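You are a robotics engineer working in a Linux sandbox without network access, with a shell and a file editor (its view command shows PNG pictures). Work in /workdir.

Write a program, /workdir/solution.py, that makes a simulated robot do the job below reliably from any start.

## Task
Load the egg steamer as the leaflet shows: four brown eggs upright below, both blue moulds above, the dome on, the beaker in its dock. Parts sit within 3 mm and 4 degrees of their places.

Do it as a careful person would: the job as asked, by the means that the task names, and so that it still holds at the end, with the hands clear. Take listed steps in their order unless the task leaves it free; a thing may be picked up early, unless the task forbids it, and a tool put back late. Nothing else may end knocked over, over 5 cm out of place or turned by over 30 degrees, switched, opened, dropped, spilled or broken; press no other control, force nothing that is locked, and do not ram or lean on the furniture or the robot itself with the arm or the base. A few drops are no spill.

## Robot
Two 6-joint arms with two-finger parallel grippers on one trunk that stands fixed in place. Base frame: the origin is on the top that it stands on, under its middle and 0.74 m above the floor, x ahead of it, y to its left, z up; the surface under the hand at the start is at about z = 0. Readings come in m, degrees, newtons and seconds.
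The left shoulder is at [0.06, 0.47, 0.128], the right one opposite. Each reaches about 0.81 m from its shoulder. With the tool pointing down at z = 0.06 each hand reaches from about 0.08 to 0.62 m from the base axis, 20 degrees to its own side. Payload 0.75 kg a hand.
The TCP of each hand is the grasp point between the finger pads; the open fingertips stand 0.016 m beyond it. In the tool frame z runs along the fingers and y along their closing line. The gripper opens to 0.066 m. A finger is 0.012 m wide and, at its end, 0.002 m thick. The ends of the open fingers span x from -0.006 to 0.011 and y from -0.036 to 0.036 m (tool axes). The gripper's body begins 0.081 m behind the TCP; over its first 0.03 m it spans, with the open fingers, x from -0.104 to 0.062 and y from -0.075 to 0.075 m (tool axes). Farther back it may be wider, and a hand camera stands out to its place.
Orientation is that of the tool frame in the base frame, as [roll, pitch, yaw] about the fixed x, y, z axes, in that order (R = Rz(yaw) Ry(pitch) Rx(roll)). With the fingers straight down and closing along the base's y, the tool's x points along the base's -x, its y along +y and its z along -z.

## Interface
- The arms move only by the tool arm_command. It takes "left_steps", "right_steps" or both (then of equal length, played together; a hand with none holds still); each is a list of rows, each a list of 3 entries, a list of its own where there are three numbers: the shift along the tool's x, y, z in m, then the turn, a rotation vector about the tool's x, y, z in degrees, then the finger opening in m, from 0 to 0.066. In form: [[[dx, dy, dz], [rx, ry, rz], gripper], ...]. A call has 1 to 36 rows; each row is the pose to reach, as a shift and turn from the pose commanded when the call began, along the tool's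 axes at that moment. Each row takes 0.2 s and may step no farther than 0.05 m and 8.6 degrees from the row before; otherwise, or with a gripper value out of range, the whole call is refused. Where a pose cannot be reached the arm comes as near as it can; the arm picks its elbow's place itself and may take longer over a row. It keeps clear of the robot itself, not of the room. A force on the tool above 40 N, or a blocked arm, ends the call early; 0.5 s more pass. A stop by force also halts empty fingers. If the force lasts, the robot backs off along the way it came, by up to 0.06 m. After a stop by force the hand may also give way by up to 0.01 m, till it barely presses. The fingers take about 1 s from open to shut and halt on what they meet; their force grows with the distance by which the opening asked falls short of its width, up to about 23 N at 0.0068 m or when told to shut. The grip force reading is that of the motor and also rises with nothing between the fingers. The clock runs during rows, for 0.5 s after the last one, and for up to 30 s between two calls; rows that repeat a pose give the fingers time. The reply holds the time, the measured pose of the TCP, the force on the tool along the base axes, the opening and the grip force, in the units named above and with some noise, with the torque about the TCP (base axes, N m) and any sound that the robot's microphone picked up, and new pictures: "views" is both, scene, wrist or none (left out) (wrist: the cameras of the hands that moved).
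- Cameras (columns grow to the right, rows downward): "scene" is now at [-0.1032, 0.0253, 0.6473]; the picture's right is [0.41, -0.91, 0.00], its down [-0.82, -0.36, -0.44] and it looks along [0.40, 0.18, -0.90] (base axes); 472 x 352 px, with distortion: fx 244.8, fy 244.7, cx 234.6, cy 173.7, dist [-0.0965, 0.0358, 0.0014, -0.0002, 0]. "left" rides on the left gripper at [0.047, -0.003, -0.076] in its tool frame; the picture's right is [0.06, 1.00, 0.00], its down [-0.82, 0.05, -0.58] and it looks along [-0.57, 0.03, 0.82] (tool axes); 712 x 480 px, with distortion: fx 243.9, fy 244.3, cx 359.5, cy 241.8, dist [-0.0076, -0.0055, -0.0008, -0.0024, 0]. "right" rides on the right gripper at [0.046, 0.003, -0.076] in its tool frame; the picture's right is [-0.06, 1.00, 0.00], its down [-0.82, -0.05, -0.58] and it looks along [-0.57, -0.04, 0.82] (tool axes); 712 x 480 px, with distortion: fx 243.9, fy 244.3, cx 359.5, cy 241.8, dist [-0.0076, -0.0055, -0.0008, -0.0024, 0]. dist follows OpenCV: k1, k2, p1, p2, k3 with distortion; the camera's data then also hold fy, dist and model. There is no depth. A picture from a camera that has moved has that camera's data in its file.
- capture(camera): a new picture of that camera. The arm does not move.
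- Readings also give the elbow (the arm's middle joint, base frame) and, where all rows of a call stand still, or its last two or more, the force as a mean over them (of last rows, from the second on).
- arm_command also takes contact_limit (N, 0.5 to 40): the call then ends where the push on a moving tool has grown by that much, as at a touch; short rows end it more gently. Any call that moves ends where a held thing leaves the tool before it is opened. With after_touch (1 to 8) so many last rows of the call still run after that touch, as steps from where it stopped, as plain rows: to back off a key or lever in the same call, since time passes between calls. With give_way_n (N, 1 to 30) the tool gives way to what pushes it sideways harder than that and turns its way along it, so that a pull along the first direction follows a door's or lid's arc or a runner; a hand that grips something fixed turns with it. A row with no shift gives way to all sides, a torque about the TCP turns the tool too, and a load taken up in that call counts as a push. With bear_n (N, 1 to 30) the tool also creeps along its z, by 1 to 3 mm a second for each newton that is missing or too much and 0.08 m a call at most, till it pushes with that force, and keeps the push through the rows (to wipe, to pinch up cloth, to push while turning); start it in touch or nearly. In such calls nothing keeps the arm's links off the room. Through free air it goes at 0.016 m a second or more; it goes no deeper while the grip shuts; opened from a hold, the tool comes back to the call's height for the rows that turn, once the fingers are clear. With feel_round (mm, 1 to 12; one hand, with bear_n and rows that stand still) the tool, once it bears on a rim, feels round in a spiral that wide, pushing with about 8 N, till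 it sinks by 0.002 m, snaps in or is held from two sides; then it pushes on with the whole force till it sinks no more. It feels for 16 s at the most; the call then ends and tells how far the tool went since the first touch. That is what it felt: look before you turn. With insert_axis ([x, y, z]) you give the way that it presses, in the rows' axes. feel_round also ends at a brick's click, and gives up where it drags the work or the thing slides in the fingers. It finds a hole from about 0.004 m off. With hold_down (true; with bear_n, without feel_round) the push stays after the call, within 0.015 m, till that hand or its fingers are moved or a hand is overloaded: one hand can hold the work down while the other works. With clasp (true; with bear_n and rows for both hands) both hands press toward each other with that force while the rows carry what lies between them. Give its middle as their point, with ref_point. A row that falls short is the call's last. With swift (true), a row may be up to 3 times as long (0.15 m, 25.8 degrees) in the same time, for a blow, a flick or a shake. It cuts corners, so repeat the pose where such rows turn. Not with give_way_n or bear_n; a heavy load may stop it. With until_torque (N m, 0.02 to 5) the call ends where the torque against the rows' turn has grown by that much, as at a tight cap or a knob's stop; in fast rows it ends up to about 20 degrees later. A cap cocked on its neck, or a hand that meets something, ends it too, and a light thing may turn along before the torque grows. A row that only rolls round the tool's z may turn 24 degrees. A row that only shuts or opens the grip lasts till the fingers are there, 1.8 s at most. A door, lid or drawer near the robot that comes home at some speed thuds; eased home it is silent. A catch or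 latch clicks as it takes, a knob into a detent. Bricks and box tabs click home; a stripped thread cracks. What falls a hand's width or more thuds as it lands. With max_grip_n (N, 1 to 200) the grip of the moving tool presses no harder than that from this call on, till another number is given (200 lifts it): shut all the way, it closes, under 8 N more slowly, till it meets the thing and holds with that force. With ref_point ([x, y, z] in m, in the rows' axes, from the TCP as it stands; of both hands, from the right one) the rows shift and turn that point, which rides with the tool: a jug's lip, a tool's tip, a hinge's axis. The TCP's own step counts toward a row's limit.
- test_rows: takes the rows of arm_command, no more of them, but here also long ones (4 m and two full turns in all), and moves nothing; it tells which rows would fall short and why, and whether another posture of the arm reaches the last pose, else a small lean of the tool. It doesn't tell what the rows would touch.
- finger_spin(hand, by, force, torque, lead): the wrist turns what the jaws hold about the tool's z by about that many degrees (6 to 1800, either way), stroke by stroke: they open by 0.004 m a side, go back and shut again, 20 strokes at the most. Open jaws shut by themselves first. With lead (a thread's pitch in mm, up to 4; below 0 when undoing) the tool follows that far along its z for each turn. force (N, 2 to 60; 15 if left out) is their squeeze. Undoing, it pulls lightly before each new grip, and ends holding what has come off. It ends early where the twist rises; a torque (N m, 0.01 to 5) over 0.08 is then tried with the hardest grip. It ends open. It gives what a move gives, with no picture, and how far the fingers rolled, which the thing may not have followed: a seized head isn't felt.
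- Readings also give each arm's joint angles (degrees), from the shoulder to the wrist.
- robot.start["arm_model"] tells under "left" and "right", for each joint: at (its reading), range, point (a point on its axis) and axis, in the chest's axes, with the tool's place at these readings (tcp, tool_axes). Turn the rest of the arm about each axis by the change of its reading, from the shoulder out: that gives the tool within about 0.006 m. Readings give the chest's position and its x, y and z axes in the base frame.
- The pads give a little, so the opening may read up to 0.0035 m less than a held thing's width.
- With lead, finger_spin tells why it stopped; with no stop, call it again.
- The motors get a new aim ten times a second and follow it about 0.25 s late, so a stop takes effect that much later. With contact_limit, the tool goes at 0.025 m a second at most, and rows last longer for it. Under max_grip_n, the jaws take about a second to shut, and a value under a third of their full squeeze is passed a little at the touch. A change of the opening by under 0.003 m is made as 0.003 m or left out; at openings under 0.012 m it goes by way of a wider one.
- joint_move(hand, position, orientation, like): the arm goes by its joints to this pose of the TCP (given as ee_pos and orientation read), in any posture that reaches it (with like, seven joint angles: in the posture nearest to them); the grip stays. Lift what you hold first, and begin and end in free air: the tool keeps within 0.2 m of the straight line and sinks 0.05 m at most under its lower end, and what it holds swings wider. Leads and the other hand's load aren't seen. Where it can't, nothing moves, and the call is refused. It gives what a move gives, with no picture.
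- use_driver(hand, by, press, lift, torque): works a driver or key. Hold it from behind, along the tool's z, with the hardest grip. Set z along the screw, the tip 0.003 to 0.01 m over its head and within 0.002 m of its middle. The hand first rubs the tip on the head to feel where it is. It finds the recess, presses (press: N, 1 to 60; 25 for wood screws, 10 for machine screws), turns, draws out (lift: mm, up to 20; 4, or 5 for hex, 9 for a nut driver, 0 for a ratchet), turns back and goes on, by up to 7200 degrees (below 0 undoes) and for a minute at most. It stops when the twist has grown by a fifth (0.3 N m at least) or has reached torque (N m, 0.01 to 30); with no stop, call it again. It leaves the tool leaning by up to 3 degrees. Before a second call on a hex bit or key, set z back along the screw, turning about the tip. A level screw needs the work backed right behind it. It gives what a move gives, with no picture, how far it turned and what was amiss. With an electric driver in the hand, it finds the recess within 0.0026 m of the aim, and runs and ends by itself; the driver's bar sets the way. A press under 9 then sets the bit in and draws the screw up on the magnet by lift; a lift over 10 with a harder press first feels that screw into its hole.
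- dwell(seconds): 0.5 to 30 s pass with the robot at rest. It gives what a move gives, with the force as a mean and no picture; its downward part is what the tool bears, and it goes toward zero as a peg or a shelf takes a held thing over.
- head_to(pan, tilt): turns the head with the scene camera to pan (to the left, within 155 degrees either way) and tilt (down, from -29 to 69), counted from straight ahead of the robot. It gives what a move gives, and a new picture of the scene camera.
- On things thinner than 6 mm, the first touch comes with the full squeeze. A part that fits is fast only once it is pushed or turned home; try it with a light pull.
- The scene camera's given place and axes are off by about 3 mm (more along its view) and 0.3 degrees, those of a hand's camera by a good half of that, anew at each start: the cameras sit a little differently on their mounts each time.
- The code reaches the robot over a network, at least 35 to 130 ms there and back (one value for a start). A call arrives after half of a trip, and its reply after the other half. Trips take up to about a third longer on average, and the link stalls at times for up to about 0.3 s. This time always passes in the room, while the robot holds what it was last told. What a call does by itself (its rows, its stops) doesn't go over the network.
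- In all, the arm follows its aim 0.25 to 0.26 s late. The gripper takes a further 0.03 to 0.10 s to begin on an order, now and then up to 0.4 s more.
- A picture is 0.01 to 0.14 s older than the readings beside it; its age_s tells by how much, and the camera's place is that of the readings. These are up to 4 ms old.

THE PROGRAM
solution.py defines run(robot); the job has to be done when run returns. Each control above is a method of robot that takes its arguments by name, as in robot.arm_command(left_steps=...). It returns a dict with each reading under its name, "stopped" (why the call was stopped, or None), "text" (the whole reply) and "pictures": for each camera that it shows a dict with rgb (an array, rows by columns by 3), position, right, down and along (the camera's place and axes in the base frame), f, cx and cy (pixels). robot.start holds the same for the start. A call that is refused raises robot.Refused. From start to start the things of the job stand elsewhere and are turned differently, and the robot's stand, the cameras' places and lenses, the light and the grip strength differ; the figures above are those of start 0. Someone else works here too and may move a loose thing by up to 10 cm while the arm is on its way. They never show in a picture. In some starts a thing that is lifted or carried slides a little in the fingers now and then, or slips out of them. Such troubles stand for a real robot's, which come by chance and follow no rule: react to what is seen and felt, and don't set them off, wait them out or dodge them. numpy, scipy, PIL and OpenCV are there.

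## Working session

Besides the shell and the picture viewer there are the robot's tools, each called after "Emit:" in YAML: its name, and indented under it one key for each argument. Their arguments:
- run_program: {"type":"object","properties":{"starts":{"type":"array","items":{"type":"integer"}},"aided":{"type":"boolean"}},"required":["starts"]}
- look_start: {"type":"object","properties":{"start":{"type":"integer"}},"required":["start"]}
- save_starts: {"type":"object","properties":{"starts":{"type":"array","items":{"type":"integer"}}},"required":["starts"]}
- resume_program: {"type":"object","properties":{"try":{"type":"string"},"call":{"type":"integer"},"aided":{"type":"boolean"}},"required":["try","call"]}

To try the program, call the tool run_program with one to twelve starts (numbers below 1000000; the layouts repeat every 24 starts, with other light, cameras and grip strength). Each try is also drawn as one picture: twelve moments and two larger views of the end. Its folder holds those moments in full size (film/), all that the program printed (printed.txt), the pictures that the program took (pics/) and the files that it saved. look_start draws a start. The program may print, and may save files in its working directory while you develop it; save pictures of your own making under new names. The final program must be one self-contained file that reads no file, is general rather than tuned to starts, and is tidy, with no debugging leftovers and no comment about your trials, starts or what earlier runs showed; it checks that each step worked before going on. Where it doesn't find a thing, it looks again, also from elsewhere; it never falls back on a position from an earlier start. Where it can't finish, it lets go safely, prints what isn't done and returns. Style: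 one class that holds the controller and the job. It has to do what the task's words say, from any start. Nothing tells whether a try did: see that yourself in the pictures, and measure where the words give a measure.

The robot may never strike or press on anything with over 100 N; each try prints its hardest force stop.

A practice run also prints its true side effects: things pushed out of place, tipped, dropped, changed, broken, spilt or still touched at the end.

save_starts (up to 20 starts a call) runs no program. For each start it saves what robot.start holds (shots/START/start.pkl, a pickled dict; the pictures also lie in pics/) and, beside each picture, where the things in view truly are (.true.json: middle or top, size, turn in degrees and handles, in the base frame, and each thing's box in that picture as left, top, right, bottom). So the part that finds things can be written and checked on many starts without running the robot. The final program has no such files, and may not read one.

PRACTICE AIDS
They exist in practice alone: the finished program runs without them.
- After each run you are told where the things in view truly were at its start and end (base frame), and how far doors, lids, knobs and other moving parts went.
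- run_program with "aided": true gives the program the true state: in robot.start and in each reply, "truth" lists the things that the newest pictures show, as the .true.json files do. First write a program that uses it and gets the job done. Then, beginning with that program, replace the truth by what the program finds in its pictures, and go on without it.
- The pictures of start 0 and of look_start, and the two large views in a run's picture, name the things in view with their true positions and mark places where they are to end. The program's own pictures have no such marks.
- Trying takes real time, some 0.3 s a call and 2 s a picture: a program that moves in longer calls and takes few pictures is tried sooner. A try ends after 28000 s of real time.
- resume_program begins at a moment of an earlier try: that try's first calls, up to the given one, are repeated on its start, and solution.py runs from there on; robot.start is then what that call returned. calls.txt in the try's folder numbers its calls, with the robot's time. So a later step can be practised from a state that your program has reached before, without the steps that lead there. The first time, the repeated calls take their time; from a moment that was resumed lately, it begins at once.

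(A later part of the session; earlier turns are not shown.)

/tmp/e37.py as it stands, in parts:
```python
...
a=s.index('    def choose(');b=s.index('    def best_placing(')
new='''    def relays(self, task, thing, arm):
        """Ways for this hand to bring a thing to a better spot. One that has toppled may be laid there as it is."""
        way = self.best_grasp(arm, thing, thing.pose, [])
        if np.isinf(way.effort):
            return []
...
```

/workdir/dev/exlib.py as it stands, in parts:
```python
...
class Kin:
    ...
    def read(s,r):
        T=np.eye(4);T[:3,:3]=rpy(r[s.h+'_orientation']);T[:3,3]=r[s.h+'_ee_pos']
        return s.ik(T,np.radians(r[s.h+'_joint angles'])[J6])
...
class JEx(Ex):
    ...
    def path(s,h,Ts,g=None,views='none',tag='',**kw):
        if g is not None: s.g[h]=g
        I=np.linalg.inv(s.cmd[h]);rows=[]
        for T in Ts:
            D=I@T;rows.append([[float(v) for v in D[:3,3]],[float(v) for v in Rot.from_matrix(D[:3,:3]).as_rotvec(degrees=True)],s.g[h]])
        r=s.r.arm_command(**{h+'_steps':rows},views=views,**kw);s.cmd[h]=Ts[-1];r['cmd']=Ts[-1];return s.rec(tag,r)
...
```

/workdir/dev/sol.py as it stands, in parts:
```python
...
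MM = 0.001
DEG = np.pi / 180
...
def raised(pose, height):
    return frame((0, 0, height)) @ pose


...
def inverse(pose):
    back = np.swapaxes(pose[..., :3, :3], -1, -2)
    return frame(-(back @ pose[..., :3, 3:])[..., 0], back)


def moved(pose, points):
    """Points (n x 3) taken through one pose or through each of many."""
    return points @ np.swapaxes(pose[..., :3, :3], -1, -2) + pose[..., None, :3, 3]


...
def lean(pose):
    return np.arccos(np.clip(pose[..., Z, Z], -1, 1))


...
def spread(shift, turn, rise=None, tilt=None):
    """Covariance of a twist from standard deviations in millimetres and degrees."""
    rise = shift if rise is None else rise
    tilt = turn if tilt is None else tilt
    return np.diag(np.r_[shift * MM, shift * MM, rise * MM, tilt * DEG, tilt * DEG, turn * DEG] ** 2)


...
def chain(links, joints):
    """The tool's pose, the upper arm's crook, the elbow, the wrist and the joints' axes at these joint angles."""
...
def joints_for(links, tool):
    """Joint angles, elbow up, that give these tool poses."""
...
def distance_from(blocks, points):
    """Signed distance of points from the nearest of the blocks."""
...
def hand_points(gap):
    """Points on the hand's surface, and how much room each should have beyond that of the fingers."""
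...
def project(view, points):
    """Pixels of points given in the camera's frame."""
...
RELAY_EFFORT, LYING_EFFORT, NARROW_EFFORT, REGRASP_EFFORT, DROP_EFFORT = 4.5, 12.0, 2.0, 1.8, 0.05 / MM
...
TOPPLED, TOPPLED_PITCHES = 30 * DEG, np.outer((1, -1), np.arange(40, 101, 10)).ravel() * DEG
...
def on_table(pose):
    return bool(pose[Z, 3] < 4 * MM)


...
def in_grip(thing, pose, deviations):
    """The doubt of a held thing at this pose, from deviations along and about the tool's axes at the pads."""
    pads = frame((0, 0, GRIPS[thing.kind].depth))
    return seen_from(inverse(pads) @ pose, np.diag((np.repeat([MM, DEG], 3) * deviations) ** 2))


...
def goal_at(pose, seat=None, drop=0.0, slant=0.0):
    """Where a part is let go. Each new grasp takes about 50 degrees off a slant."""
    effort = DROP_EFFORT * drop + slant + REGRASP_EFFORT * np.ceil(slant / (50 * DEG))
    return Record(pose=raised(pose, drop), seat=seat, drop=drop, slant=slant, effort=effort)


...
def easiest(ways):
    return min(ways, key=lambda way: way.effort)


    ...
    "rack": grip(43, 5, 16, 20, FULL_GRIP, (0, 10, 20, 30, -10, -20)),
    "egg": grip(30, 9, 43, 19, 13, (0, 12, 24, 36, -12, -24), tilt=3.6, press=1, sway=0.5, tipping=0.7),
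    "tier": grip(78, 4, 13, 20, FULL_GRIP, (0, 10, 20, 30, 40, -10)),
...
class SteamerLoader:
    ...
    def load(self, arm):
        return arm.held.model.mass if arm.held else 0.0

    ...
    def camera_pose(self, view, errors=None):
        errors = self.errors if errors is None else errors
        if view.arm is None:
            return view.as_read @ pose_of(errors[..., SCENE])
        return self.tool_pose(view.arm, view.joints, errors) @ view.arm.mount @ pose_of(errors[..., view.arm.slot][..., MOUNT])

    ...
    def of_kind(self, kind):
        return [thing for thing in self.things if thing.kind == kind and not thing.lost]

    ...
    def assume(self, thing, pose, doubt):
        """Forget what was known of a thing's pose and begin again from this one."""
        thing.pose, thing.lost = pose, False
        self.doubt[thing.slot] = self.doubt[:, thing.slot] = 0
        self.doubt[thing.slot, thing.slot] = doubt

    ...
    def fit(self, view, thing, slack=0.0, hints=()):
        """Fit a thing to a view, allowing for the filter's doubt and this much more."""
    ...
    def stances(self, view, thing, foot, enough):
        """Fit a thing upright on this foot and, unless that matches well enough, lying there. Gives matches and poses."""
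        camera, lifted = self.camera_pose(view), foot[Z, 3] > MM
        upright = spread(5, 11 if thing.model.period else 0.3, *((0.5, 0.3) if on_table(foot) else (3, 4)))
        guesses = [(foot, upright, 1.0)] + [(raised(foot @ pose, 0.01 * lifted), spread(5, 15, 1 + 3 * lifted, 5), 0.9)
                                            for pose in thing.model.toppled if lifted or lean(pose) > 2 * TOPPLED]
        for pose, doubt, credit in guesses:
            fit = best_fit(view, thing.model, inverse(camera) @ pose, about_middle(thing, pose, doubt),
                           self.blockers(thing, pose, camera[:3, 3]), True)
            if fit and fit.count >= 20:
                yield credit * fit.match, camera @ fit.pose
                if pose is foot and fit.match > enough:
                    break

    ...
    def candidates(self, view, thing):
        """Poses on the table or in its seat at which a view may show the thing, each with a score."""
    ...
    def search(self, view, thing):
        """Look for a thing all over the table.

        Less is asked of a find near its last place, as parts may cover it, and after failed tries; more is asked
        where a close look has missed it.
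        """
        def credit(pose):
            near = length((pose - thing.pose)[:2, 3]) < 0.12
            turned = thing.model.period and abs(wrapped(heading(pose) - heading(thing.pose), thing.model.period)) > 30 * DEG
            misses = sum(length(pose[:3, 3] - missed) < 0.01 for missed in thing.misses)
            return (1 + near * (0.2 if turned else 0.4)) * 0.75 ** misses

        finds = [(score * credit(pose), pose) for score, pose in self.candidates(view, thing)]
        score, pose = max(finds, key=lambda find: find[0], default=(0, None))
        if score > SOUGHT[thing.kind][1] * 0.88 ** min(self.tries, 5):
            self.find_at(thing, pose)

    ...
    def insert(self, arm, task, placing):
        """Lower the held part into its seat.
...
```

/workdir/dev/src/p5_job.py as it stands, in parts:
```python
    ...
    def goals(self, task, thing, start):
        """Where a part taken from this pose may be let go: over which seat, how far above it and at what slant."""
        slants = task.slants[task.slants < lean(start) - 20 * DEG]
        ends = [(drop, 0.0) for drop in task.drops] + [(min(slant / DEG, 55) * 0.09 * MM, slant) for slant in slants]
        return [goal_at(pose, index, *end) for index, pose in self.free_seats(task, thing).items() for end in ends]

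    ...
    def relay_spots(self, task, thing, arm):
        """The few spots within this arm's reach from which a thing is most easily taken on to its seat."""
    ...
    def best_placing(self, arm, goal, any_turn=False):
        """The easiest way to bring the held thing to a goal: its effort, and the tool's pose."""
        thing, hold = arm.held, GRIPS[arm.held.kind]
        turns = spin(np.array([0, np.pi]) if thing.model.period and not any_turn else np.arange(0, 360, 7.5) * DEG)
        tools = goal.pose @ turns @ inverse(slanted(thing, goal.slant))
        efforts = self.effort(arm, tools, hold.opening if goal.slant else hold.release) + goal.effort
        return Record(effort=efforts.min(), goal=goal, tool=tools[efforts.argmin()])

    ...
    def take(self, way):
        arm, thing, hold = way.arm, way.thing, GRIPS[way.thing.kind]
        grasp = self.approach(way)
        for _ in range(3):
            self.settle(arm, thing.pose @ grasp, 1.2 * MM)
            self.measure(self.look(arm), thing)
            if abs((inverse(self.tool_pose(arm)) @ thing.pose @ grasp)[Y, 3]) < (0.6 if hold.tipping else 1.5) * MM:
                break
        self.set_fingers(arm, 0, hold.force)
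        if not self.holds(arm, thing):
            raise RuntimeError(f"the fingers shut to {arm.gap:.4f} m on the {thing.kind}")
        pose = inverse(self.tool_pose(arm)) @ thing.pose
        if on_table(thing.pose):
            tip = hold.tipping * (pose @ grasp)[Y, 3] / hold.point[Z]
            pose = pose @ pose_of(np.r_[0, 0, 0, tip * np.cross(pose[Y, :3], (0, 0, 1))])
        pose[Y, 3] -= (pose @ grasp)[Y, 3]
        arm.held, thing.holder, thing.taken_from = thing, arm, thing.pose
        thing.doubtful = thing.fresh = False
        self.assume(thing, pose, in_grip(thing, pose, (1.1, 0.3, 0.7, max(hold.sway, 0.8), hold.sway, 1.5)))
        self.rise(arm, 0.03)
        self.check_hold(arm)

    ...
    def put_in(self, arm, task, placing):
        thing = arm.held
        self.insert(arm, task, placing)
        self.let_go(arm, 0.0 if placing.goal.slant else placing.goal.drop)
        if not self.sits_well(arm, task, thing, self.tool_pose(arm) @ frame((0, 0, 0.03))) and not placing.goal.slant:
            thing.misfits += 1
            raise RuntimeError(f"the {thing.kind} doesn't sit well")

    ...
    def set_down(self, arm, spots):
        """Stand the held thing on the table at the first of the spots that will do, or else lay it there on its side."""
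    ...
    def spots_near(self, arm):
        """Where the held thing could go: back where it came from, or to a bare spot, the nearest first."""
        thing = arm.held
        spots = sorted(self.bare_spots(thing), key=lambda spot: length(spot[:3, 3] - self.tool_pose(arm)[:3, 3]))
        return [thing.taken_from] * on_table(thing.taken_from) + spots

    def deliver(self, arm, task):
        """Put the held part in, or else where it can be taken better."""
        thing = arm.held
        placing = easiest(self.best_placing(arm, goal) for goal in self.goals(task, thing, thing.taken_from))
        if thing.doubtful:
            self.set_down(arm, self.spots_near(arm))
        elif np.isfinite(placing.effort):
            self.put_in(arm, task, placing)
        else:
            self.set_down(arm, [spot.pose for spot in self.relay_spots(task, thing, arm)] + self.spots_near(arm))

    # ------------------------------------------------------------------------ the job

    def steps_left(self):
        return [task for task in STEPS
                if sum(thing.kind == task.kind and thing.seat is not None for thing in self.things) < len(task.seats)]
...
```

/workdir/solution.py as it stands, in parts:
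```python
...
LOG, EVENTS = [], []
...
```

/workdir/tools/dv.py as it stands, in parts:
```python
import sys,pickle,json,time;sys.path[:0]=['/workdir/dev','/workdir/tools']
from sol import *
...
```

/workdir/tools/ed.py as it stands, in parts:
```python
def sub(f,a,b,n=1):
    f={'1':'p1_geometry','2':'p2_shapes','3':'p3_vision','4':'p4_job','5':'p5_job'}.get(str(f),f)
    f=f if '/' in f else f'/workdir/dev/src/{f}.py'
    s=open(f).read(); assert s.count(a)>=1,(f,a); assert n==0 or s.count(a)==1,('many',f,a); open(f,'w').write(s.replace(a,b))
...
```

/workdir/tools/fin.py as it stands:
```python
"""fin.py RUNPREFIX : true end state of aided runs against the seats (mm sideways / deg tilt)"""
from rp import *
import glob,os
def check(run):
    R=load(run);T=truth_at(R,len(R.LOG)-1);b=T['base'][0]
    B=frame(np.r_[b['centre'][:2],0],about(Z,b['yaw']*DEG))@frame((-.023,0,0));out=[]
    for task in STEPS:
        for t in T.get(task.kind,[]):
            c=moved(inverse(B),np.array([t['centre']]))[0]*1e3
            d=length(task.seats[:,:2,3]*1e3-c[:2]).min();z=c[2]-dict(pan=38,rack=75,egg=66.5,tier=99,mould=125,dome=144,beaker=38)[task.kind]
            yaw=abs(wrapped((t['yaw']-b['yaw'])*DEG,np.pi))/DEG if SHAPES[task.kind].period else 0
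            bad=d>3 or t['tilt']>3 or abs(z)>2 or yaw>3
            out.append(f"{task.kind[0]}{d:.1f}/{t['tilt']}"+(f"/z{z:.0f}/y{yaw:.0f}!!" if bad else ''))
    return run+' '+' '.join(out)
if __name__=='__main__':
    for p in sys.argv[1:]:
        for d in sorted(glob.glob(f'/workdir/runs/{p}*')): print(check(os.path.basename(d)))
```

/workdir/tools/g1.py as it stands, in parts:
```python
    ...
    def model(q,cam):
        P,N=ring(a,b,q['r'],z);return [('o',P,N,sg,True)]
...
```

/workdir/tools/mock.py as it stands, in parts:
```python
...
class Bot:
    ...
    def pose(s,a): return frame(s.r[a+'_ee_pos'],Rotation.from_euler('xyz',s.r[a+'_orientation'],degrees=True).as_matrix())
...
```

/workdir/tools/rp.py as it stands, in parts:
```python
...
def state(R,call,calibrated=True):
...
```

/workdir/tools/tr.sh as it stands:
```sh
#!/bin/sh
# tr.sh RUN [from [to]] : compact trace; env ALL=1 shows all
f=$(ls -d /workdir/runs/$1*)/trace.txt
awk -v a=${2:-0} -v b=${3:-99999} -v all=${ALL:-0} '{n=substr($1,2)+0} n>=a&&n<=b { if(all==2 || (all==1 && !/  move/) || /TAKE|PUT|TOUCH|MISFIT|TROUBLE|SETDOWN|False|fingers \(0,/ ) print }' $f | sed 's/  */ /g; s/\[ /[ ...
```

```bash
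cd /workdir; python tools/fin.py 037; ALL=2 C=170 tools/tr.sh 037_start65 | grep -v "see . \(base\|rack\|tier\|holder\) True" | grep -B12 -A22 -m1 "passed its limit" | cut -c1-160; for s in 56 62 64; do tools/tr.sh 037_start$s | grep -B4 "t sit well" | grep "PUT\|MISFIT"| cut -c1-140; done
```

```text
037_start56 p1.1/0 r1.2/0 e1.0/0 e1.6/1 e1.5/1 e1.6/3 t1.0/0 m0.9/0 m0.1/0 d1.0/0 b1.5/0
037_start62 p0.2/0 r0.2/0 e0.6/0 e1.1/0 e0.7/0 e1.1/0 t1.3/0 m2.0/0 m0.9/0 d2.1/0 b0.6/0
037_start64 p2.4/0 r0.6/0 e1.5/2 e1.2/7/z-0/y0!! e1.1/0 e1.1/3 t1.0/0 m1.4/0 m0.9/0 d2.4/0 b0.7/0
037_start65 p1.2/0 r1.0/0 e0.8/1 e1.3/1 e1.3/2 e1.3/1 t1.0/0 m2.1/0 m0.9/0 d2.4/0 b0.7/0
037_start66 p2.0/0 r1.0/0 e1.2/2 e1.9/2 e1.4/2 e1.1/1 t1.4/0 m1.4/0 m0.1/0 d2.2/0 b0.3/0
037_start67 p1.6/0 r1.1/0 e1.2/0 e0.9/2 e0.8/1 e1.0/2 t1.0/0 m1.0/0 m2.2/0 d2.0/0 b0.7/0
[156 t324] move l [347.5 347. 115.7] miss [0.5 -0.1 0.4] [0.1 -0.1 -0.1] F [0.8, 0.4, 2.9]
[157 t324] see l egg True n33 m0.87 s1 [1.4 -0.6 0.1 -0.8 -2. 3.6] | true [347. 294. 70.] tilt 71 est-true [-4. 3.5 -0.6]
[157 t324] MISFIT egg [1.6 2.8 74.8 0.] [19.1 -16.8 23.4 -32.4 -68.3] | true [347. 294. 70.] tilt 71 est-true [-4. 3.5 -0.6]
[158 t324] see S egg None n36 m0.92 s10 [55.5 -28.8 -87.4 -10. -13.6 0.6] | true [347. 294. 70.] tilt 71 est-true [-4. 3.5 -0.6]
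[158 t324] see S egg None n40 m0.88 s20 [143.4 94.3 0.1 -4.4 -2.9 0.] | true [280. 297. 22.] tilt 93 est-true [-4.8 3.5 -0.1]
[158 t324] CHOOSE egg left 6.39 cpu 2.9
[160 t339] move l [336.2 290.6 149.1] miss [-0.3 0.8 -0.6] [-0.1 0.1 0.3] F [2.3, -5.5, -1.1]
[161 t339] see l egg True n40 m0.87 s2 [1. -2.3 -2.1 -0.9 1. 0.6] | true [347. 294. 70.] tilt 71 est-true [-4.4 4.1 -0.]
[162 t341] move l [335.7 291. 114.6] miss [-0.6 0.2 -0.3] [-0. 0.2 -0.2] F [0.4, -0.9, 3.0]
[163 t341] see l egg True n40 m0.92 s2 [1.2 -1. -0.6 -0.7 -2.4 -0.9] | true [347. 294. 70.] tilt 71 est-true [-4.5 4.2 0.2]
[163 t341] TAKE left egg [361.3 317.5 62.6] joints [-63.5 17.6 122. 57.8 80.6 39.9] lean 62
[164 t342] move l [335.6 291.1 74.9] miss [3. -3.5 33.8] [0. -0.6 -1.3] F [-0.3, 0.8, 1.6]
[164 t342] TROUBLE the left arm was stopped: stopped in row 5 (left hand): the force on the tool passed its limit at 58 N (the readings are from after the stop)
[165 t344] move l [338.6 287.6 153.7] miss [-0.8 0.6 -2.3] [0.2 0.3 0.5] F [-0.2, -0.9, -3.5]
[166 t344] CHOOSE egg left 7.34 cpu 3.2
[168 t358] move l [339.1 297.8 124.3] miss [1.6 -0.1 -0.7] [-0.1 0.1 -0.] F [0.1, 0.1, 2.4]
[169 t358] see l egg True n40 m0.94 s1 [1.2 -0.9 -0.2 -1.4 -2.3 0.1] | true [347. 294. 70.] tilt 71 est-true [-4.8 4.4 0.1]
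[170 t360] move l [340. 299.2 119.4] miss [0.5 0.3 -0.4] [0.2 -0.2 -0.1] F [-0.6, 0.2, 0.7]
[171 t360] see l egg True n38 m0.84 s1 [0.2 -0.5 0.1 -0.3 0.1 0.4] | true [347. 294. 70.] tilt 71 est-true [-4.8 4.4 0.]
[171 t360] TAKE left egg [361. 317.6 62.2] joints [-25.3 -4.9 127.1 -13.6 47.3 -65.7] lean 15
[172 t362] move l [339.9 299.2 79.3] miss [-0.1 0.7 -0.3] [0. 0.1 -0.4] F [-0.1, -0.6, 3.1]
[173 t362] see l egg True n33 m0.82 s1 [-0.4 0.4 -0.4 0.4 0.8 -0.2] | true [347. 294. 70.] tilt 71 est-true [-4.8 4.4 0.1]
[174 t363] move l [339.9 299.2 79.4] miss [0.9 0.8 0.1] [-0.1 0. 0.4] F [-4.2, 1.7, -0.2]
[175 t363] see l egg True n34 m0.81 s1 [0.3 0.2 0. 0.2 -0.1 -0.] | true [347. 294. 70.] tilt 71 est-true [-4.8 4.4 0.1]
[176 t365] fingers (0, 13) gap 0.0417 12.7
[177 t367] move l [340.8 299.7 109.6] miss [0.6 0.3 -0.3] [0.1 0.1 0.2] F [0.8, -0.4, -4.8]
[178 t367] see l egg* True n26 m0.83 s1 [-0.1 0. -0.5 0.4 1.8 -0.1] | true [348. 294. 100.] tilt 71 est-true [-5.2 4.3 -0.]
[178 t367] PUT left egg 3 0.00405 45 effort 3.59 joints [-31.5 24.9 91.3 0.9 98.7 2.2]
[179 t373] move l [347.4 137.1 88.4] miss [-0.6 -1.1 -0.] [0. -0.4 -0.1] F [-7.5, 6.2, -1.7]
[181 t378] move l [347.6 297.1 98.3] miss [-1.6 2.3 0.5] [0.2 0.1 -0.1] F [-5.1, 2.1, -1.9]
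[182 t378] see l egg* True n27 m0.82 s0 [0.4 0.1 -0.2 0.3 -0.2 0.] | true [348. 298. 91.] tilt 41 est-true [-6.3 3.8 -0.6]
[183 t379] move l [347.5 297.1 86.4] miss [-0.7 0.9 0.4] [-0.1 0.2 -0.1] F [0.3, 0.3, 1.4]
[184 t380] move l [347.5 297.1 86.4] miss [-0.3 0.5 -0.5] [-0. 0.1 -0.1] F [-5.2, 3.5, -1.1]
[185 t382] move l [347.5 297.1 80.3] miss [-1.4 1. -0.4] [0.1 0.3 -0.1] F [-2.3, 1.5, 2.0]
[186 t383] move l [347.5 297.1 78.4] miss [-1.4 0.9 1.4] [0.1 0.2 0.1] F [-9.1, 5.3, 4.4]
[134 t244] PUT left egg 0 0.0 0 effort 2.46 joints [-22.1 8.7 118.2 -44.8 32.9 75.5]
[144 t254] MISFIT egg* [0.2 0.9 0.4 0.] [0.3 0.3 0.9 0.4 -0.2] | true [434. 229. 67.] tilt 4 est-true [-0.3 3.3 -0.]
[150 t264] MISFIT egg [0.2 0.7 4.4 0.] [-1.3 -1.8 0.8 -3.3 2.9] | true [434. 229. 67.] tilt 5 est-true [-0.1 3.5 -0.2]
[373 t615] PUT left mould 0 0.0 0 effort 0.04 joints [-35.1 14.1 88.7 0.8 78.3 28.7]
[384 t634] MISFIT mould* [1.3 0.1 1.7 0.] [1.1 -0.4 -0.1 1.7 -0.] | true [406. 229. 127.] tilt 8 est-true [1. 0.5 -2.8]
[388 t638] MISFIT mould [0.8 0.5 7.6 0.] [1.6 0. -1.2 3. -7.] | true [406. 229. 127.] tilt 8 est-true [0.5 0.8 -4.2]
[234 t470] PUT left egg 3 0.0 0 effort 1.22 joints [-31.1 -8.6 134.3 -0.1 29.7 1.2]
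[242 t481] MISFIT egg* [1.8 0.9 0.5 0.] [2. 0.6 0.9 0.2 -0.4] | true [352. 288. 67.] tilt 4 est-true [3.4 3.7 1.4]
[248 t491] MISFIT egg [0.3 0.8 3.9 0.] [-0.4 -2.1 0.9 -3.8 0.4] | true [352. 288. 67.] tilt 4 est-true [2.2 4.4 1.3]
[389 t693] PUT left mould 0 0.0 0 effort 0.11 joints [-40.4 21. 78.8 5.3 94.8 14.2]
[397 t702] MISFIT mould* [0.3 0.9 0.3 0.] [-0.4 -0.1 -2.3 -0.2 0.2] | true [378. 217. 127.] tilt 9 est-true [4.8 3.2 -3.6]
[401 t708] MISFIT mould [0.2 0.4 7.9 0.] [1.8 1.2 -0.9 4.1 -6.7] | true [378. 217. 127.] tilt 9 est-true [4.6 3.6 -2.5]
[301 t578] PUT left egg 2 0.0 0 effort 0.99 joints [-42. 26.3 83.2 10.7 62. -60.1]
[311 t594] MISFIT egg* [0.8 0.8 0.2 0.] [-0.9 -0. 0.8 -0.1 0.1] | true [458. 161. 67.] tilt 7 est-true [-1.7 -0.9 -1.]
[317 t604] MISFIT egg [1.2 0.3 4.4 0.] [-2.1 -1.2 -0.7 0.1 4.4] | true [458. 161. 67.] tilt 7 est-true [-1.3 -0.8 -2.5]
```

```bash
cd /workdir; cat > /tmp/s37.py <<'EOF'
import sys; sys.path.insert(0,'/workdir/tools')
from rp import *
R=load('037_start65')
j,v=state(R,163)
arm=j.arms[0]
e=[e for e in R.EV if e['ev']=='move' and e['call']==164][0]
print(R.LOG[164][2]['text'][:900].replace('\n',' '))
for h in (.04,.03,.02,.01,0):
    T=raised(e['goal'],h);out=[]
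    pts,ex=hand_points(.062);P=moved(T,pts);L=chain(arm.links,joints_for(arm.links,T))
    for th in j.things:
        if not th.lost:
            d=distance_from(th.model.blocks,moved(inverse(th.pose),P))
            if d.min()<.03: out.append((th.kind,round(d.min()*1e3),(pts[d.argmin()]*1e3).round().tolist()))
    print(h,'table',round(P[:,2].min()*1e3),(pts[P[:,2].argmin()]*1e3).round(),'wrist',(L.wrist*1e3).round(),out)
print([(t.kind,(t.pose[:3,3]*1e3).round()) for t in j.things if t.kind in('dome','mould','beaker')])
cv2.imwrite('/tmp/a.png',cv2.imread(R.pic[163]))
EOF
python /tmp/s37.py
```

```text
t: 342.4 left_ee_pos: [0.3288, 0.2964, 0.0935] left_orientation: [-177.9, -57.1, 46.7] left_force: [-0.3, 0.8, 1.6] left_torque: [-0.28, 0.21, -0.21] left_finger_gap: 0.0516 left_finger_force: 0.1 left_joint angles: [62.1, 12.4, 0.0, 121.1, -52.4, 81.3, -44.6] left_elbow: [0.1171, 0.3621, 0.4081] right_ee_pos: [0.2474, -0.4698, 0.2712] right_orientation: [-180.0, -0.1, -179.8] right_force: [0.2, -0.1, -0.1] right_torque: [0.0, 0.02, -0.01] right_finger_gap: 0.066 right_finger_force: 0.0 right_joint angles: [0.1, -31.6, 0.0, 110.9, 0.0, 100.9, -0.1] right_elbow: [-0.0469, -0.4698, 0.4149] left joints allow a turn about the tool's z of: [130.0, -220.0] chest position: [-0.0001, 0.0, 0.1282] chest axes: [[1.0, 0.0, 0.0], [0.0, 1.0, 0.0], [0.0, 0.0, 1.0]] head pan, tilt: [27.0, 61.5] stops so far: 1, the hardest at 58 N stopped in row 5 (left hand): the force on the tool passed its limit at 
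0.04 table 62 [-104.   32.  -85.] wrist [213. 164. 208.] [('rack', 8, [-8.0, 36.0, 9.0]), ('egg', 14, [-6.0, 31.0, 16.0]), ('beaker', 5, [-104.0, 0.0, -85.0])]
0.03 table 52 [-104.   32.  -85.] wrist [213. 164. 198.] [('rack', 6, [-0.0, 39.0, 3.0]), ('egg', 8, [-6.0, 31.0, 16.0]), ('beaker', 5, [-104.0, 0.0, -85.0])]
0.02 table 42 [-104.   32.  -85.] wrist [213. 164. 188.] [('base', 23, [-6.0, -33.0, 16.0]), ('rack', 4, [9.0, 39.0, 3.0]), ('egg', 3, [-6.0, 31.0, 16.0]), ('beaker', 5, [-104.0, 0.0, -85.0])]
0.01 table 32 [-104.   32.  -85.] wrist [213. 164. 178.] [('base', 13, [-6.0, -33.0, 16.0]), ('rack', 2, [11.0, 42.0, -4.0]), ('pan', 26, [-6.0, -31.0, 16.0]), ('egg', 3, [-6.0, 31.0, 16.0]), ('egg', 27, [-15.0, -38.0, -10.0]), ('beaker', 3, [-76.0, 0.0, -85.0])]
0 table 22 [-104.   32.  -85.] wrist [213. 164. 168.] [('base', 4, [-8.0, -34.0, 9.0]), ('rack', 2, [11.0, 42.0, -4.0]), ('pan', 17, [-6.0, -31.0, 16.0]), ('egg', 3, [-6.0, 31.0, 16.0]), ('egg', 17, [-15.0, -38.0, -10.0]), ('beaker', 3, [-104.0, 0.0, -85.0])]
[('dome', array([266., 601.,   0.])), ('mould', array([115., 325.,   0.])), ('mould', array([ 96., 246.,   0.])), ('beaker', array([249., 194.,   0.]))]
```

View /tmp/a.png

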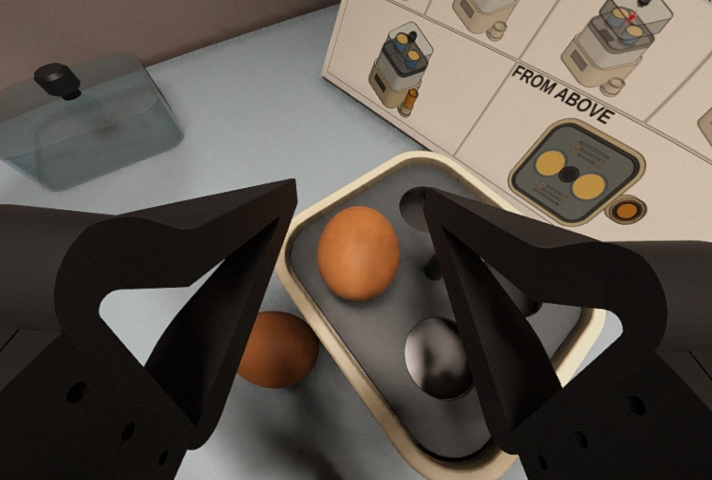

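```bash
cd /workdir; ALL=1 C=150 tools/tr.sh 037_start65 0 170 | grep "beaker"; cat > /tmp/s38.py <<'EOF'
import sys,glob,os,re,collections
# how often is a thing lost (after a failed search) while the arm takes something
for p in sys.argv[1:]:
  for d in sorted(glob.glob(f'/workdir/runs/{p}*')):
    lost=collections.Counter();state={};takes=0
    for l in open(d+'/trace.txt'):
        m=re.search(r'search \w (\w+) (True|False)',l)
        if m: state[m[1]]=m[2]=='False'
        if 'TAKE' in l and 'STANCE' not in l:
            takes+=1
            for k,v in state.items(): lost[k]+=v
    print(os.path.basename(d),takes,{k:v for k,v in lost.items() if v})
EOF
python /tmp/s38.py 033 034 037 | grep -v "{}"
```

```text
[4 t6] search S beaker True [242. 196.9 0.] 0 [0.41, 0.41, 0.06]
[113 t211] search S beaker True [230.7 192.4 31.3] -141 [0.55, 0.53, 0.43]
```

```bash
cd /workdir; cat > /tmp/s39.py <<'EOF'
import sys; sys.path.insert(0,'/workdir/tools')
from rp import *
import sol
R=load('037_start65')
j,v=state(R,113);j.tries=3
b=j.of_kind('beaker')[0];print(b.true);b.lost=True
bf=sol.best_fit;out=[]
def spy(*a,**k):
    f=bf(*a,**k)
    if f: out.append((round(f.match,2),round(f.strain),f.count,round(lean(j.camera_pose(v)@f.pose)/DEG),((j.camera_pose(v)@f.pose@b.model.middle)[:3,3]*1e3).round().tolist()))
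    return f
sol.best_fit=spy
c=sorted(j.candidates(v,b),key=lambda x:-x[0])
for s,p in c[:5]: print(round(s,2),round(lean(p)/DEG),(p[:3,3]*1e3).round())
for o in sorted(out)[::-1][:8]: print(o)
im=cv2.imread(R.pic[113]);px=project(v,moved(inverse(j.camera_pose(v)),np.array([b.true['centre']])))[0].astype(int)
cv2.imwrite('/tmp/a.png',cv2.resize(im[px[1]-45:px[1]+45,px[0]-60:px[0]+60],None,fx=4,fy=4,interpolation=cv2.INTER_CUBIC))
EOF
python /tmp/s39.py; sed -n 75,90p dev/src/p2_shapes.py
```

```text
{'name': 'water beaker', 'centre': [0.249, 0.194, 0.03], 'size': [0.036, 0.035, 0.06], 'yaw': 80.0, 'tilt': 0, 'foot_top_z': [0.0, 0.06]}
0.5 123 [230. 193.  32.]
0.43 0 [245. 199.   0.]
0.43 0 [245. 199.   0.]
0.43 0 [245. 199.   0.]
0.41 0 [245. 199.   0.]
(0.75, 58, 40, 123, [253.0, 203.0, 16.0])
(0.61, 2, 64, 0, [245.0, 199.0, 30.0])
(0.6, 14, 64, 0, [245.0, 199.0, 30.0])
(0.6, 2, 64, 0, [245.0, 199.0, 30.0])
(0.6, 2, 64, 0, [245.0, 199.0, 30.0])
(0.59, 3, 46, 88, [260.0, 205.0, 17.0])
(0.56, 19, 46, 87, [260.0, 205.0, 17.0])
(0.54, 37, 46, 87, [260.0, 206.0, 17.0])
def shape(near, far=None, solids=(), glass=(), patches=(), period=0.0, mass=0.05, nod=0.0, lying=()):
    """Near and far are the edges that show from close by, and from high above and afar.

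    Solids hide what lies behind them and glass doesn't. A period of 0 marks a round thing.
    Nod is how far (degrees) a picture may deceive about its lean toward the camera.
    For a thing that may topple, lying lists its tilts and the heights of its middle then.
    """
    blocks = np.array([*solids, *glass])
    middle = frame((0, 0, blocks[:, 6].max() / 2))
    toppled = [frame((0, 0, height * MM), about(Z, turn * DEG) @ about(Y, tilt * DEG)) @ inverse(middle)
               for tilt, height in lying for turn in range(0, 360, 45)]
    return Record(near=near, far=far or near, solids=blocks[:len(solids)], blocks=blocks, middle=middle, toppled=toppled,
                  patches=patches, period=period * DEG, mass=mass, nod=nod * DEG, height=blocks[:, 6].max(),
                  radius=(length(blocks[:, :2]) + length(blocks[:, 2:4] - blocks[:, 4:5]) + blocks[:, 4]).max(),
                  skin=np.vstack([outline(*block[2:5] / MM, z / MM, block[:2] / MM, step=15)[0]
                                  for block in blocks for z in block[5:7]]))
```

View /tmp/a.png

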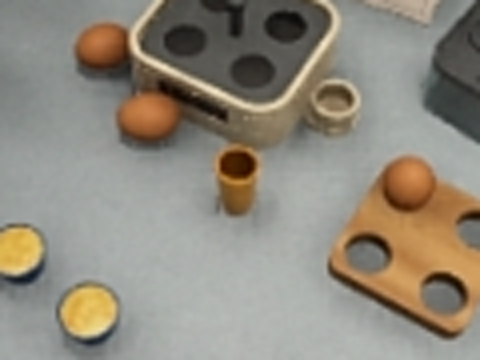

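```bash
cd /workdir; cat runs/03[34]*/trace.txt | grep "TAKE [lr]" | grep egg | sed 's/.*egg \[\([^]]*\)\].*/\1/' | awk '{printf "%.1f\n",$3}' | sort -n | uniq -c | tail -8 | tr '\n' ' '; cat > /tmp/e40.py <<'EOF'
import sys; sys.path.insert(0,'/workdir/tools')
from ed import *
sub(4,'''        guesses = [(foot, upright, 1.0)] + [(raised(foot @ pose, 0.01 * lifted), spread(5, 15, 1 + 3 * lifted, 5), 0.9)
                                            for pose in thing.model.toppled if lifted or lean(pose) > 2 * TOPPLED]
        for pose, doubt, credit in guesses:
''','''        guesses = [(foot, upright)] + [(raised(foot @ pose, 0.01 * lifted), spread(5, 15, 1 + 3 * lifted, 5))
                                       for pose in thing.model.toppled if lifted or lean(pose) > 2 * TOPPLED]
        for pose, doubt in guesses:
''')
sub(4,'''                yield credit * fit.match, camera @ fit.pose
''','''                yield fit.match if pose is foot else 0.9 * fit.match - 0.008 * max(fit.strain - 12, 0), camera @ fit.pose
''')
sub(4,'''            return (1 + near * (0.2 if turned else 0.4)) * 0.75 ** misses
''','''            fallen = on_table(thing.pose) and lean(pose) > TOPPLED
            return (1 + near * (0.2 if turned else 0.4)) * 0.75 ** (misses + fallen)
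''')
sub(4,'''        where a close look has missed it.
''','''        where a close look has missed it, and of a thing that stood and now seems to lie.
''')
s=open('/workdir/dev/src/p5_job.py').read()
a=s.index('    def deliver(');b=s.index('    # ------------------------------------------------------------------------ the job')
new='''    def deliver(self, arm, task):
        """Put the held part in, or else where it can be taken better.

        A picture hardly shows an egg's lean, so one that didn't stand is first stood on the table, where it rights itself.
        """
        thing = arm.held
        placing = easiest(self.best_placing(arm, goal) for goal in self.goals(task, thing, thing.taken_from))
        unsure = thing.model.nod and not on_table(thing.taken_from)
        relays = self.relay_spots(task, thing, arm) if unsure or np.isinf(placing.effort) else []
        if thing.doubtful or np.isinf(placing.effort) or any(self.best_placing(arm, goal).effort < 2 * RELAY_EFFORT for goal in relays):
            self.set_down(arm, [goal.pose for goal in relays] + self.spots_near(arm))
        else:
            self.put_in(arm, task, placing)

'''
new=new.replace("any(self.best_placing(arm, goal).effort < 2 * RELAY_EFFORT for goal in relays)","any(self.best_placing(arm, goal_at(spot)).effort < RELAY_EFFORT for spot in relays)").replace("[goal.pose for goal in relays] + ","relays + ").replace("relays = self.relay_spots(task, thing, arm) if unsure or np.isinf(placing.effort) else []","relays = [goal.pose for goal in self.relay_spots(task, thing, arm)] if unsure or np.isinf(placing.effort) else []")
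open('/workdir/dev/src/p5_job.py','w').write(s[:a]+new+s[b:])
sub(5,'''        self.assume(thing, pose, in_grip(thing, pose, (1.1, 0.3, 0.7, max(hold.sway, 0.8), hold.sway, 1.5)))
''','''        sway = hold.sway if on_table(thing.taken_from) else 3.0
        self.assume(thing, pose, in_grip(thing, pose, (1.1, 0.3, 0.7, max(sway, 0.8), sway, 1.5)))
''')
sub(4,'tilt=3.6, press=1','tilt=3.3, press=1')
sub(4,'return bool(pose[Z, 3] < 4 * MM)','return bool(pose[Z, 3] < 5 * MM)')
EOF
python /tmp/e40.py; dev/hook.sh "{'egg':2,'skip':('pan',)}" "'tier'"; python /tmp/s39.py | head -4
```

```text
     54 -0.0      19 0.0      28 3.0       1 37.5       1 37.8       1 38.1       2 38.7       1 38.9 1964:DROP, STOP = {'egg':2,'skip':('pan',)}, 'tier'
{'name': 'water beaker', 'centre': [0.249, 0.194, 0.03], 'size': [0.036, 0.035, 0.06], 'yaw': 80.0, 'tilt': 0, 'foot_top_z': [0.0, 0.06]}
0.43 0 [245. 199.   0.]
0.43 0 [245. 199.   0.]
0.43 0 [245. 199.   0.]
```

Emit:
run_program:
  starts: [64,65,68,69,70]
  aided: true

```text
start 64: the program ran to its end; ended at 571 s after 291 calls; force stops 0; side effects: none; picture: runs/038_start64/film.png
truly, at the start (base frame, m): egg steamer base middle [0.37, 0.137, 0.031], turned -92.0 degrees; water pan middle [0.243, 0.401, 0.01], turned 119.0 degrees; egg rack middle [0.418, 0.333, 0.025], turned -91.0 degrees; brown egg middle [0.066, -0.096, 0.028], turned -96.0 degrees; brown egg middle [0.224, 0.072, 0.028], turned -14.0 degrees; brown egg middle [0.165, -0.087, 0.028], turned 115.0 degrees; brown egg middle [0.312, -0.088, 0.031], turned -87.0 degrees; upper tier middle [0.424, -0.076, 0.045], turned -89.0 degrees; blue egg bite mould middle [0.143, 0.189, 0.015], turned 2.0 degrees; blue egg bite mould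 middle [0.244, 0.174, 0.015], turned -78.0 degrees; steamer dome middle [0.452, 0.51, 0.034], turned -77.0 degrees; water beaker middle [0.126, 0.028, 0.03], turned -175.0 degrees; wooden egg holder middle [0.277, -0.056, 0.01], turned -87.0 degrees; waffle iron top middle [0.344, -0.24, 0.012], turned -90.0 degrees; leaflet middle [0.612, 0.157, 0.133], turned -89.0 degrees; lower waffle plate middle [0.305, -0.405, 0.006], turned -90.0 degrees
truly, at the end (base frame, m): egg steamer base middle [0.37, 0.137, 0.031], turned -92.0 degrees; water pan middle [0.243, 0.401, 0.01], turned 119.0 degrees; egg rack middle [0.371, 0.159, 0.075], turned -92.0 degrees; brown egg middle [0.402, 0.192, 0.067], turned -6.0 degrees; brown egg middle [0.399, 0.124, 0.067], turned -102.0 degrees; brown egg middle [0.342, 0.195, 0.066], turned 133.0 degrees; brown egg middle [0.339, 0.127, 0.067], turned -41.0 degrees; upper tier middle [0.424, -0.076, 0.045], turned -89.0 degrees; blue egg bite mould middle [0.143, 0.189, 0.015], turned 2.0 degrees; blue egg bite mould middle [0.244, 0.174, 0.015], turned -78.0 degrees; steamer dome middle [0.452, 0.51, 0.034], turned -77.0 degrees; water beaker middle [0.126, 0.028, 0.03], turned -175.0 degrees; clamp knob middle [0.21, -0.5, 0.011], turned -90.0 degrees; pin cap middle [0.205, -0.44, 0.009], turned -90.0 degrees; lower waffle plate middle [0.305, -0.405, 0.006], turned -90.0 degrees; lamp cap middle [0.205, -0.38, 0.008], turned -90.0 degrees
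Trouble: DEV drop
Trouble: DEV drop
Trouble: the egg isn't where it was
The steamer is loaded.
cpu 101.14295703399999 calls 292 pictures 112

start 65: the program ran to its end; ended at 473 s after 263 calls; force stops 0; side effects: none; picture: runs/038_start65/film.png
truly, at the start (base frame, m): egg steamer base middle [0.375, 0.237, 0.031], turned -94.0 degrees; water pan middle [0.239, 0.434, 0.01], turned -80.0 degrees; egg rack middle [0.424, 0.441, 0.025], turned -87.0 degrees; brown egg middle [0.111, 0.151, 0.028], turned -105.0 degrees; brown egg middle [0.312, 0.067, 0.031], turned -95.0 degrees; brown egg middle [0.072, 0.073, 0.028], turned 42.0 degrees; brown egg middle [0.038, 0.15, 0.028], turned -116.0 degrees; upper tier middle [0.467, 0.016, 0.045], turned -103.0 degrees; blue egg bite mould middle [0.115, 0.325, 0.015], turned 110.0 degrees; blue egg bite mould middle [0.096, 0.246, 0.015], turned 16.0 degrees; steamer dome middle [0.266, 0.601, 0.034], turned -7.0 degrees; water beaker middle [0.249, 0.194, 0.03], turned 80.0 degrees; waffle iron base middle [0.382, -0.49, 0.045], turned -90.0 degrees; leaflet middle [0.619, -0.46, 0.133], turned -90.0 degrees; upper waffle plate middle [0.44, -0.305, 0.023], turned -90.0 degrees; lower waffle plate middle [0.305, -0.305, 0.006], turned -90.0 degrees
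truly, at the end (base frame, m): egg steamer base middle [0.375, 0.237, 0.031], turned -94.0 degrees; water pan middle [0.239, 0.434, 0.01], turned -80.0 degrees; egg rack middle [0.376, 0.259, 0.075], turned -94.0 degrees; brown egg middle [0.349, 0.295, 0.066], turned -49.0 degrees; brown egg middle [0.409, 0.29, 0.067], turned -34.0 degrees; brown egg middle [0.344, 0.227, 0.066], turned 60.0 degrees; brown egg middle [0.403, 0.223, 0.066], turned -47.0 degrees; upper tier middle [0.467, 0.016, 0.045], turned -103.0 degrees; blue egg bite mould middle [0.115, 0.325, 0.015], turned 110.0 degrees; blue egg bite mould middle [0.096, 0.246, 0.015], turned 16.0 degrees; steamer dome middle [0.266, 0.601, 0.034], turned -7.0 degrees; water beaker middle [0.249, 0.194, 0.03], turned 80.0 degrees; clamp knob middle [0.21, -0.4, 0.011], turned -90.0 degrees; waffle iron base middle [0.382, -0.49, 0.045], turned -90.0 degrees; pin cap middle [0.205, -0.34, 0.009], turned -90.0 degrees; drip tray middle [0.267, -0.64, 0.01], turned -90.0 degrees
Trouble: the rack isn't where it was
Trouble: DEV drop
Trouble: DEV drop
The steamer is loaded.
cpu 99.94491723 calls 264 pictures 106

start 68: the program ran to its end; ended at 542 s after 277 calls; force stops 0; side effects: none; picture: runs/038_start68/film.png
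truly, at the start (base frame, m): egg steamer base middle [0.349, 0.243, 0.031], turned -83.0 degrees; water pan middle [0.24, 0.452, 0.01], turned -82.0 degrees; egg rack middle [0.424, 0.459, 0.025], turned -87.0 degrees; brown egg middle [0.232, 0.058, 0.031], turned -79.0 degrees; brown egg middle [0.051, 0.188, 0.028], turned -51.0 degrees; brown egg middle [0.092, 0.053, 0.028], turned 73.0 degrees; brown egg middle [0.312, 0.004, 0.031], turned -79.0 degrees; upper tier middle [0.438, 0.014, 0.045], turned -87.0 degrees; blue egg bite mould middle [0.15, 0.223, 0.015], turned -82.0 degrees; blue egg bite mould middle [0.118, 0.324, 0.015], turned -50.0 degrees; steamer dome middle [0.268, 0.619, 0.034], turned 8.0 degrees; water beaker middle [0.169, 0.155, 0.03], turned 16.0 degrees; waffle iron base middle [0.382, -0.49, 0.045], turned -90.0 degrees; leaflet middle [0.619, -0.46, 0.133], turned -90.0 degrees; upper waffle plate middle [0.44, -0.305, 0.023], turned -90.0 degrees; lower waffle plate middle [0.305, -0.305, 0.006], turned -90.0 degrees
truly, at the end (base frame, m): egg steamer base middle [0.349, 0.243, 0.031], turned -83.0 degrees; water pan middle [0.24, 0.455, 0.01], turned -83.0 degrees; egg rack middle [0.347, 0.264, 0.075], turned -83.0 degrees; brown egg middle [0.321, 0.227, 0.066], turned -128.0 degrees; brown egg middle [0.313, 0.294, 0.066], turned -106.0 degrees; brown egg middle [0.372, 0.302, 0.067], turned 86.0 degrees; brown egg middle [0.381, 0.234, 0.067], turned -74.0 degrees; upper tier middle [0.438, 0.014, 0.045], turned -87.0 degrees; blue egg bite mould middle [0.15, 0.223, 0.015], turned -82.0 degrees; blue egg bite mould middle [0.118, 0.324, 0.015], turned -50.0 degrees; steamer dome middle [0.268, 0.619, 0.034], turned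 8.0 degrees; water beaker middle [0.169, 0.155, 0.03], turned 16.0 degrees; clamp knob middle [0.21, -0.4, 0.011], turned -90.0 degrees; waffle iron base middle [0.382, -0.49, 0.045], turned -90.0 degrees; pin cap middle [0.205, -0.34, 0.009], turned -90.0 degrees; drip tray middle [0.267, -0.64, 0.01], turned -90.0 degrees
Trouble: DEV drop
Trouble: the left arm was stopped: stopped in row 8 (left hand): the held thing left the tool; the commanded pose is now the measured one
Trouble: DEV drop
Trouble: the egg has moved
Trouble: there is no way to bring the egg to its place
Trouble: there is no way to bring the egg to its place
Trouble: there is no way to bring the egg to its place
The steamer is loaded.
cpu 119.86295335 calls 278 pictures 112

start 69: the program ran to its end; ended at 464 s after 261 calls; force stops 0; side effects: none; picture: runs/038_start69/film.png
truly, at the start (base frame, m): egg steamer base middle [0.36, 0.134, 0.031], turned -100.0 degrees; water pan middle [0.255, 0.328, 0.01], turned -91.0 degrees; egg rack middle [0.42, 0.34, 0.025], turned -90.0 degrees; brown egg middle [0.07, 0.095, 0.028], turned 120.0 degrees; brown egg middle [0.131, 0.283, 0.028], turned -104.0 degrees; brown egg middle [0.154, -0.045, 0.028], turned -6.0 degrees; brown egg middle [0.318, -0.102, 0.031], turned -84.0 degrees; upper tier middle [0.43, -0.07, 0.045], turned -90.0 degrees; blue egg bite mould middle [0.225, 0.212, 0.015], turned -94.0 degrees; blue egg bite mould middle [0.23, 0.135, 0.015], turned -90.0 degrees; steamer dome middle [0.344, 0.533, 0.034], turned -8.0 degrees; water beaker middle [0.149, 0.189, 0.03], turned -140.0 degrees; wooden egg holder middle [0.281, -0.072, 0.01], turned -84.0 degrees; waffle iron top middle [0.344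, -0.24, 0.012], turned -90.0 degrees; leaflet middle [0.604, 0.16, 0.133], turned -90.0 degrees; lamp cap middle [0.205, -0.38, 0.008], turned -90.0 degrees
truly, at the end (base frame, m): egg steamer base middle [0.36, 0.134, 0.031], turned -100.0 degrees; water pan middle [0.255, 0.328, 0.01], turned -91.0 degrees; egg rack middle [0.364, 0.157, 0.075], turned -100.0 degrees; brown egg middle [0.388, 0.118, 0.066], turned 147.0 degrees; brown egg middle [0.341, 0.196, 0.066], turned -100.0 degrees; brown egg middle [0.4, 0.185, 0.066], turned 79.0 degrees; brown egg middle [0.329, 0.129, 0.067], turned -40.0 degrees; upper tier middle [0.43, -0.07, 0.045], turned -90.0 degrees; blue egg bite mould middle [0.225, 0.212, 0.015], turned -94.0 degrees; blue egg bite mould middle [0.23, 0.135, 0.015], turned -90.0 degrees; steamer dome middle [0.344, 0.533, 0.034], turned -8.0 degrees; water beaker middle [0.149, 0.189, 0.03], turned -140.0 degrees; clamp knob middle [0.21, -0.5, 0.011], turned -90.0 degrees; pin cap middle [0.205, -0.44, 0.009], turned -90.0 degrees; lower waffle plate middle [0.305, -0.405, 0.006], turned -90.0 degrees; lamp cap middle [0.205, -0.38, 0.008], turned -90.0 degrees
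Trouble: DEV drop
Trouble: DEV drop
The steamer is loaded.
cpu 85.94937895 calls 262 pictures 106

start 70: the program ran to its end; ended at 898 s after 366 calls; force stops 0; side effects: none; picture: runs/038_start70/film.png
truly, at the start (base frame, m): egg steamer base middle [0.378, 0.193, 0.031], turned -7.0 degrees; water pan middle [0.235, 0.373, 0.01], turned -96.0 degrees; egg rack middle [0.409, 0.383, 0.025], turned -94.0 degrees; brown egg middle [0.172, -0.137, 0.028], turned -91.0 degrees; brown egg middle [0.291, 0.005, 0.031], turned -87.0 degrees; brown egg middle [0.227, -0.066, 0.031], turned -87.0 degrees; brown egg middle [0.295, -0.063, 0.031], turned -87.0 degrees; upper tier middle [0.411, -0.041, 0.045], turned -93.0 degrees; blue egg bite mould middle [0.123, 0.002, 0.015], turned -8.0 degrees; blue egg bite mould middle [0.147, 0.089, 0.015], turned -125.0 degrees; steamer dome middle [0.278, 0.555, 0.034], turned -81.0 degrees; water beaker middle [0.16, 0.214, 0.03], turned -87.0 degrees; waffle iron top middle [0.344, -0.19, 0.012], turned -90.0 degrees; wooden egg holder middle [0.259, -0.03, 0.01], turned -87.0 degrees; lower waffle plate middle [0.305, -0.355, 0.006], turned -90.0 degrees; lamp cap middle [0.205, -0.33, 0.008], turned -90.0 degrees
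truly, at the end (base frame, m): egg steamer base middle [0.378, 0.193, 0.031], turned -7.0 degrees; water pan middle [0.235, 0.373, 0.01], turned -96.0 degrees; egg rack middle [0.356, 0.195, 0.075], turned 174.0 degrees; brown egg middle [0.386, 0.162, 0.067], turned -65.0 degrees; brown egg middle [0.326, 0.229, 0.066], turned -77.0 degrees; brown egg middle [0.326, 0.099, 0.022], turned 178.0 degrees; brown egg middle [0.393, 0.221, 0.067], turned -110.0 degrees; upper tier middle [0.411, -0.041, 0.045], turned -93.0 degrees; blue egg bite mould middle [0.123, 0.002, 0.015], turned -8.0 degrees; blue egg bite mould middle [0.147, 0.089, 0.015], turned -125.0 degrees; steamer dome middle [0.278, 0.555, 0.034], turned -81.0 degrees; water beaker middle [0.158, 0.216, 0.03], turned -86.0 degrees; clamp knob middle [0.21, -0.45, 0.011], turned -90.0 degrees; pin cap middle [0.205, -0.39, 0.009], turned -90.0 degrees; lamp cap middle [0.205, -0.33, 0.008], turned -90.0 degrees; lower waffle plate middle [0.305, -0.355, 0.006], turned -90.0 degrees
Trouble: the egg isn't where it was
Trouble: DEV drop
Trouble: the egg isn't where it was
Trouble: DEV drop
Trouble: the egg isn't where it was
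Trouble: the egg isn't where it was
Trouble: the left arm was stopped: stopped in row 4 (left hand): the held thing left the tool; the commanded pose is now the measured one
Trouble: the egg isn't where it was
Trouble: there is no way to bring the egg to its place
Trouble: there is no way to bring the egg to its place
Trouble: there is no way to bring the egg to its place
Trouble: there is no way to bring the egg to its place
Trouble: there is no way to bring the egg to its place
Trouble: there is no way to bring the egg to its place
Trouble: there is no way to bring the egg to its place
Trouble: there is no way to bring the egg to its place
Trouble: there is no way to bring the egg to its place
Trouble: there is no way to bring the egg to its place
Trouble: there is no way to bring the egg to its place
Trouble: there is no way to bring the egg to its place
Trouble: there is no way to bring the egg to its place
Trouble: there is no way to bring the egg to its place
Trouble: there is no way to bring the egg to its place
Trouble: there is no way to bring the egg to its place
Trouble: there is no way to bring the egg to its place
Trouble: there is no way to bring the egg to its place
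Not done: egg, tier, mould, dome, beaker.
cpu 261.284475578 calls 367 pictures 160
```

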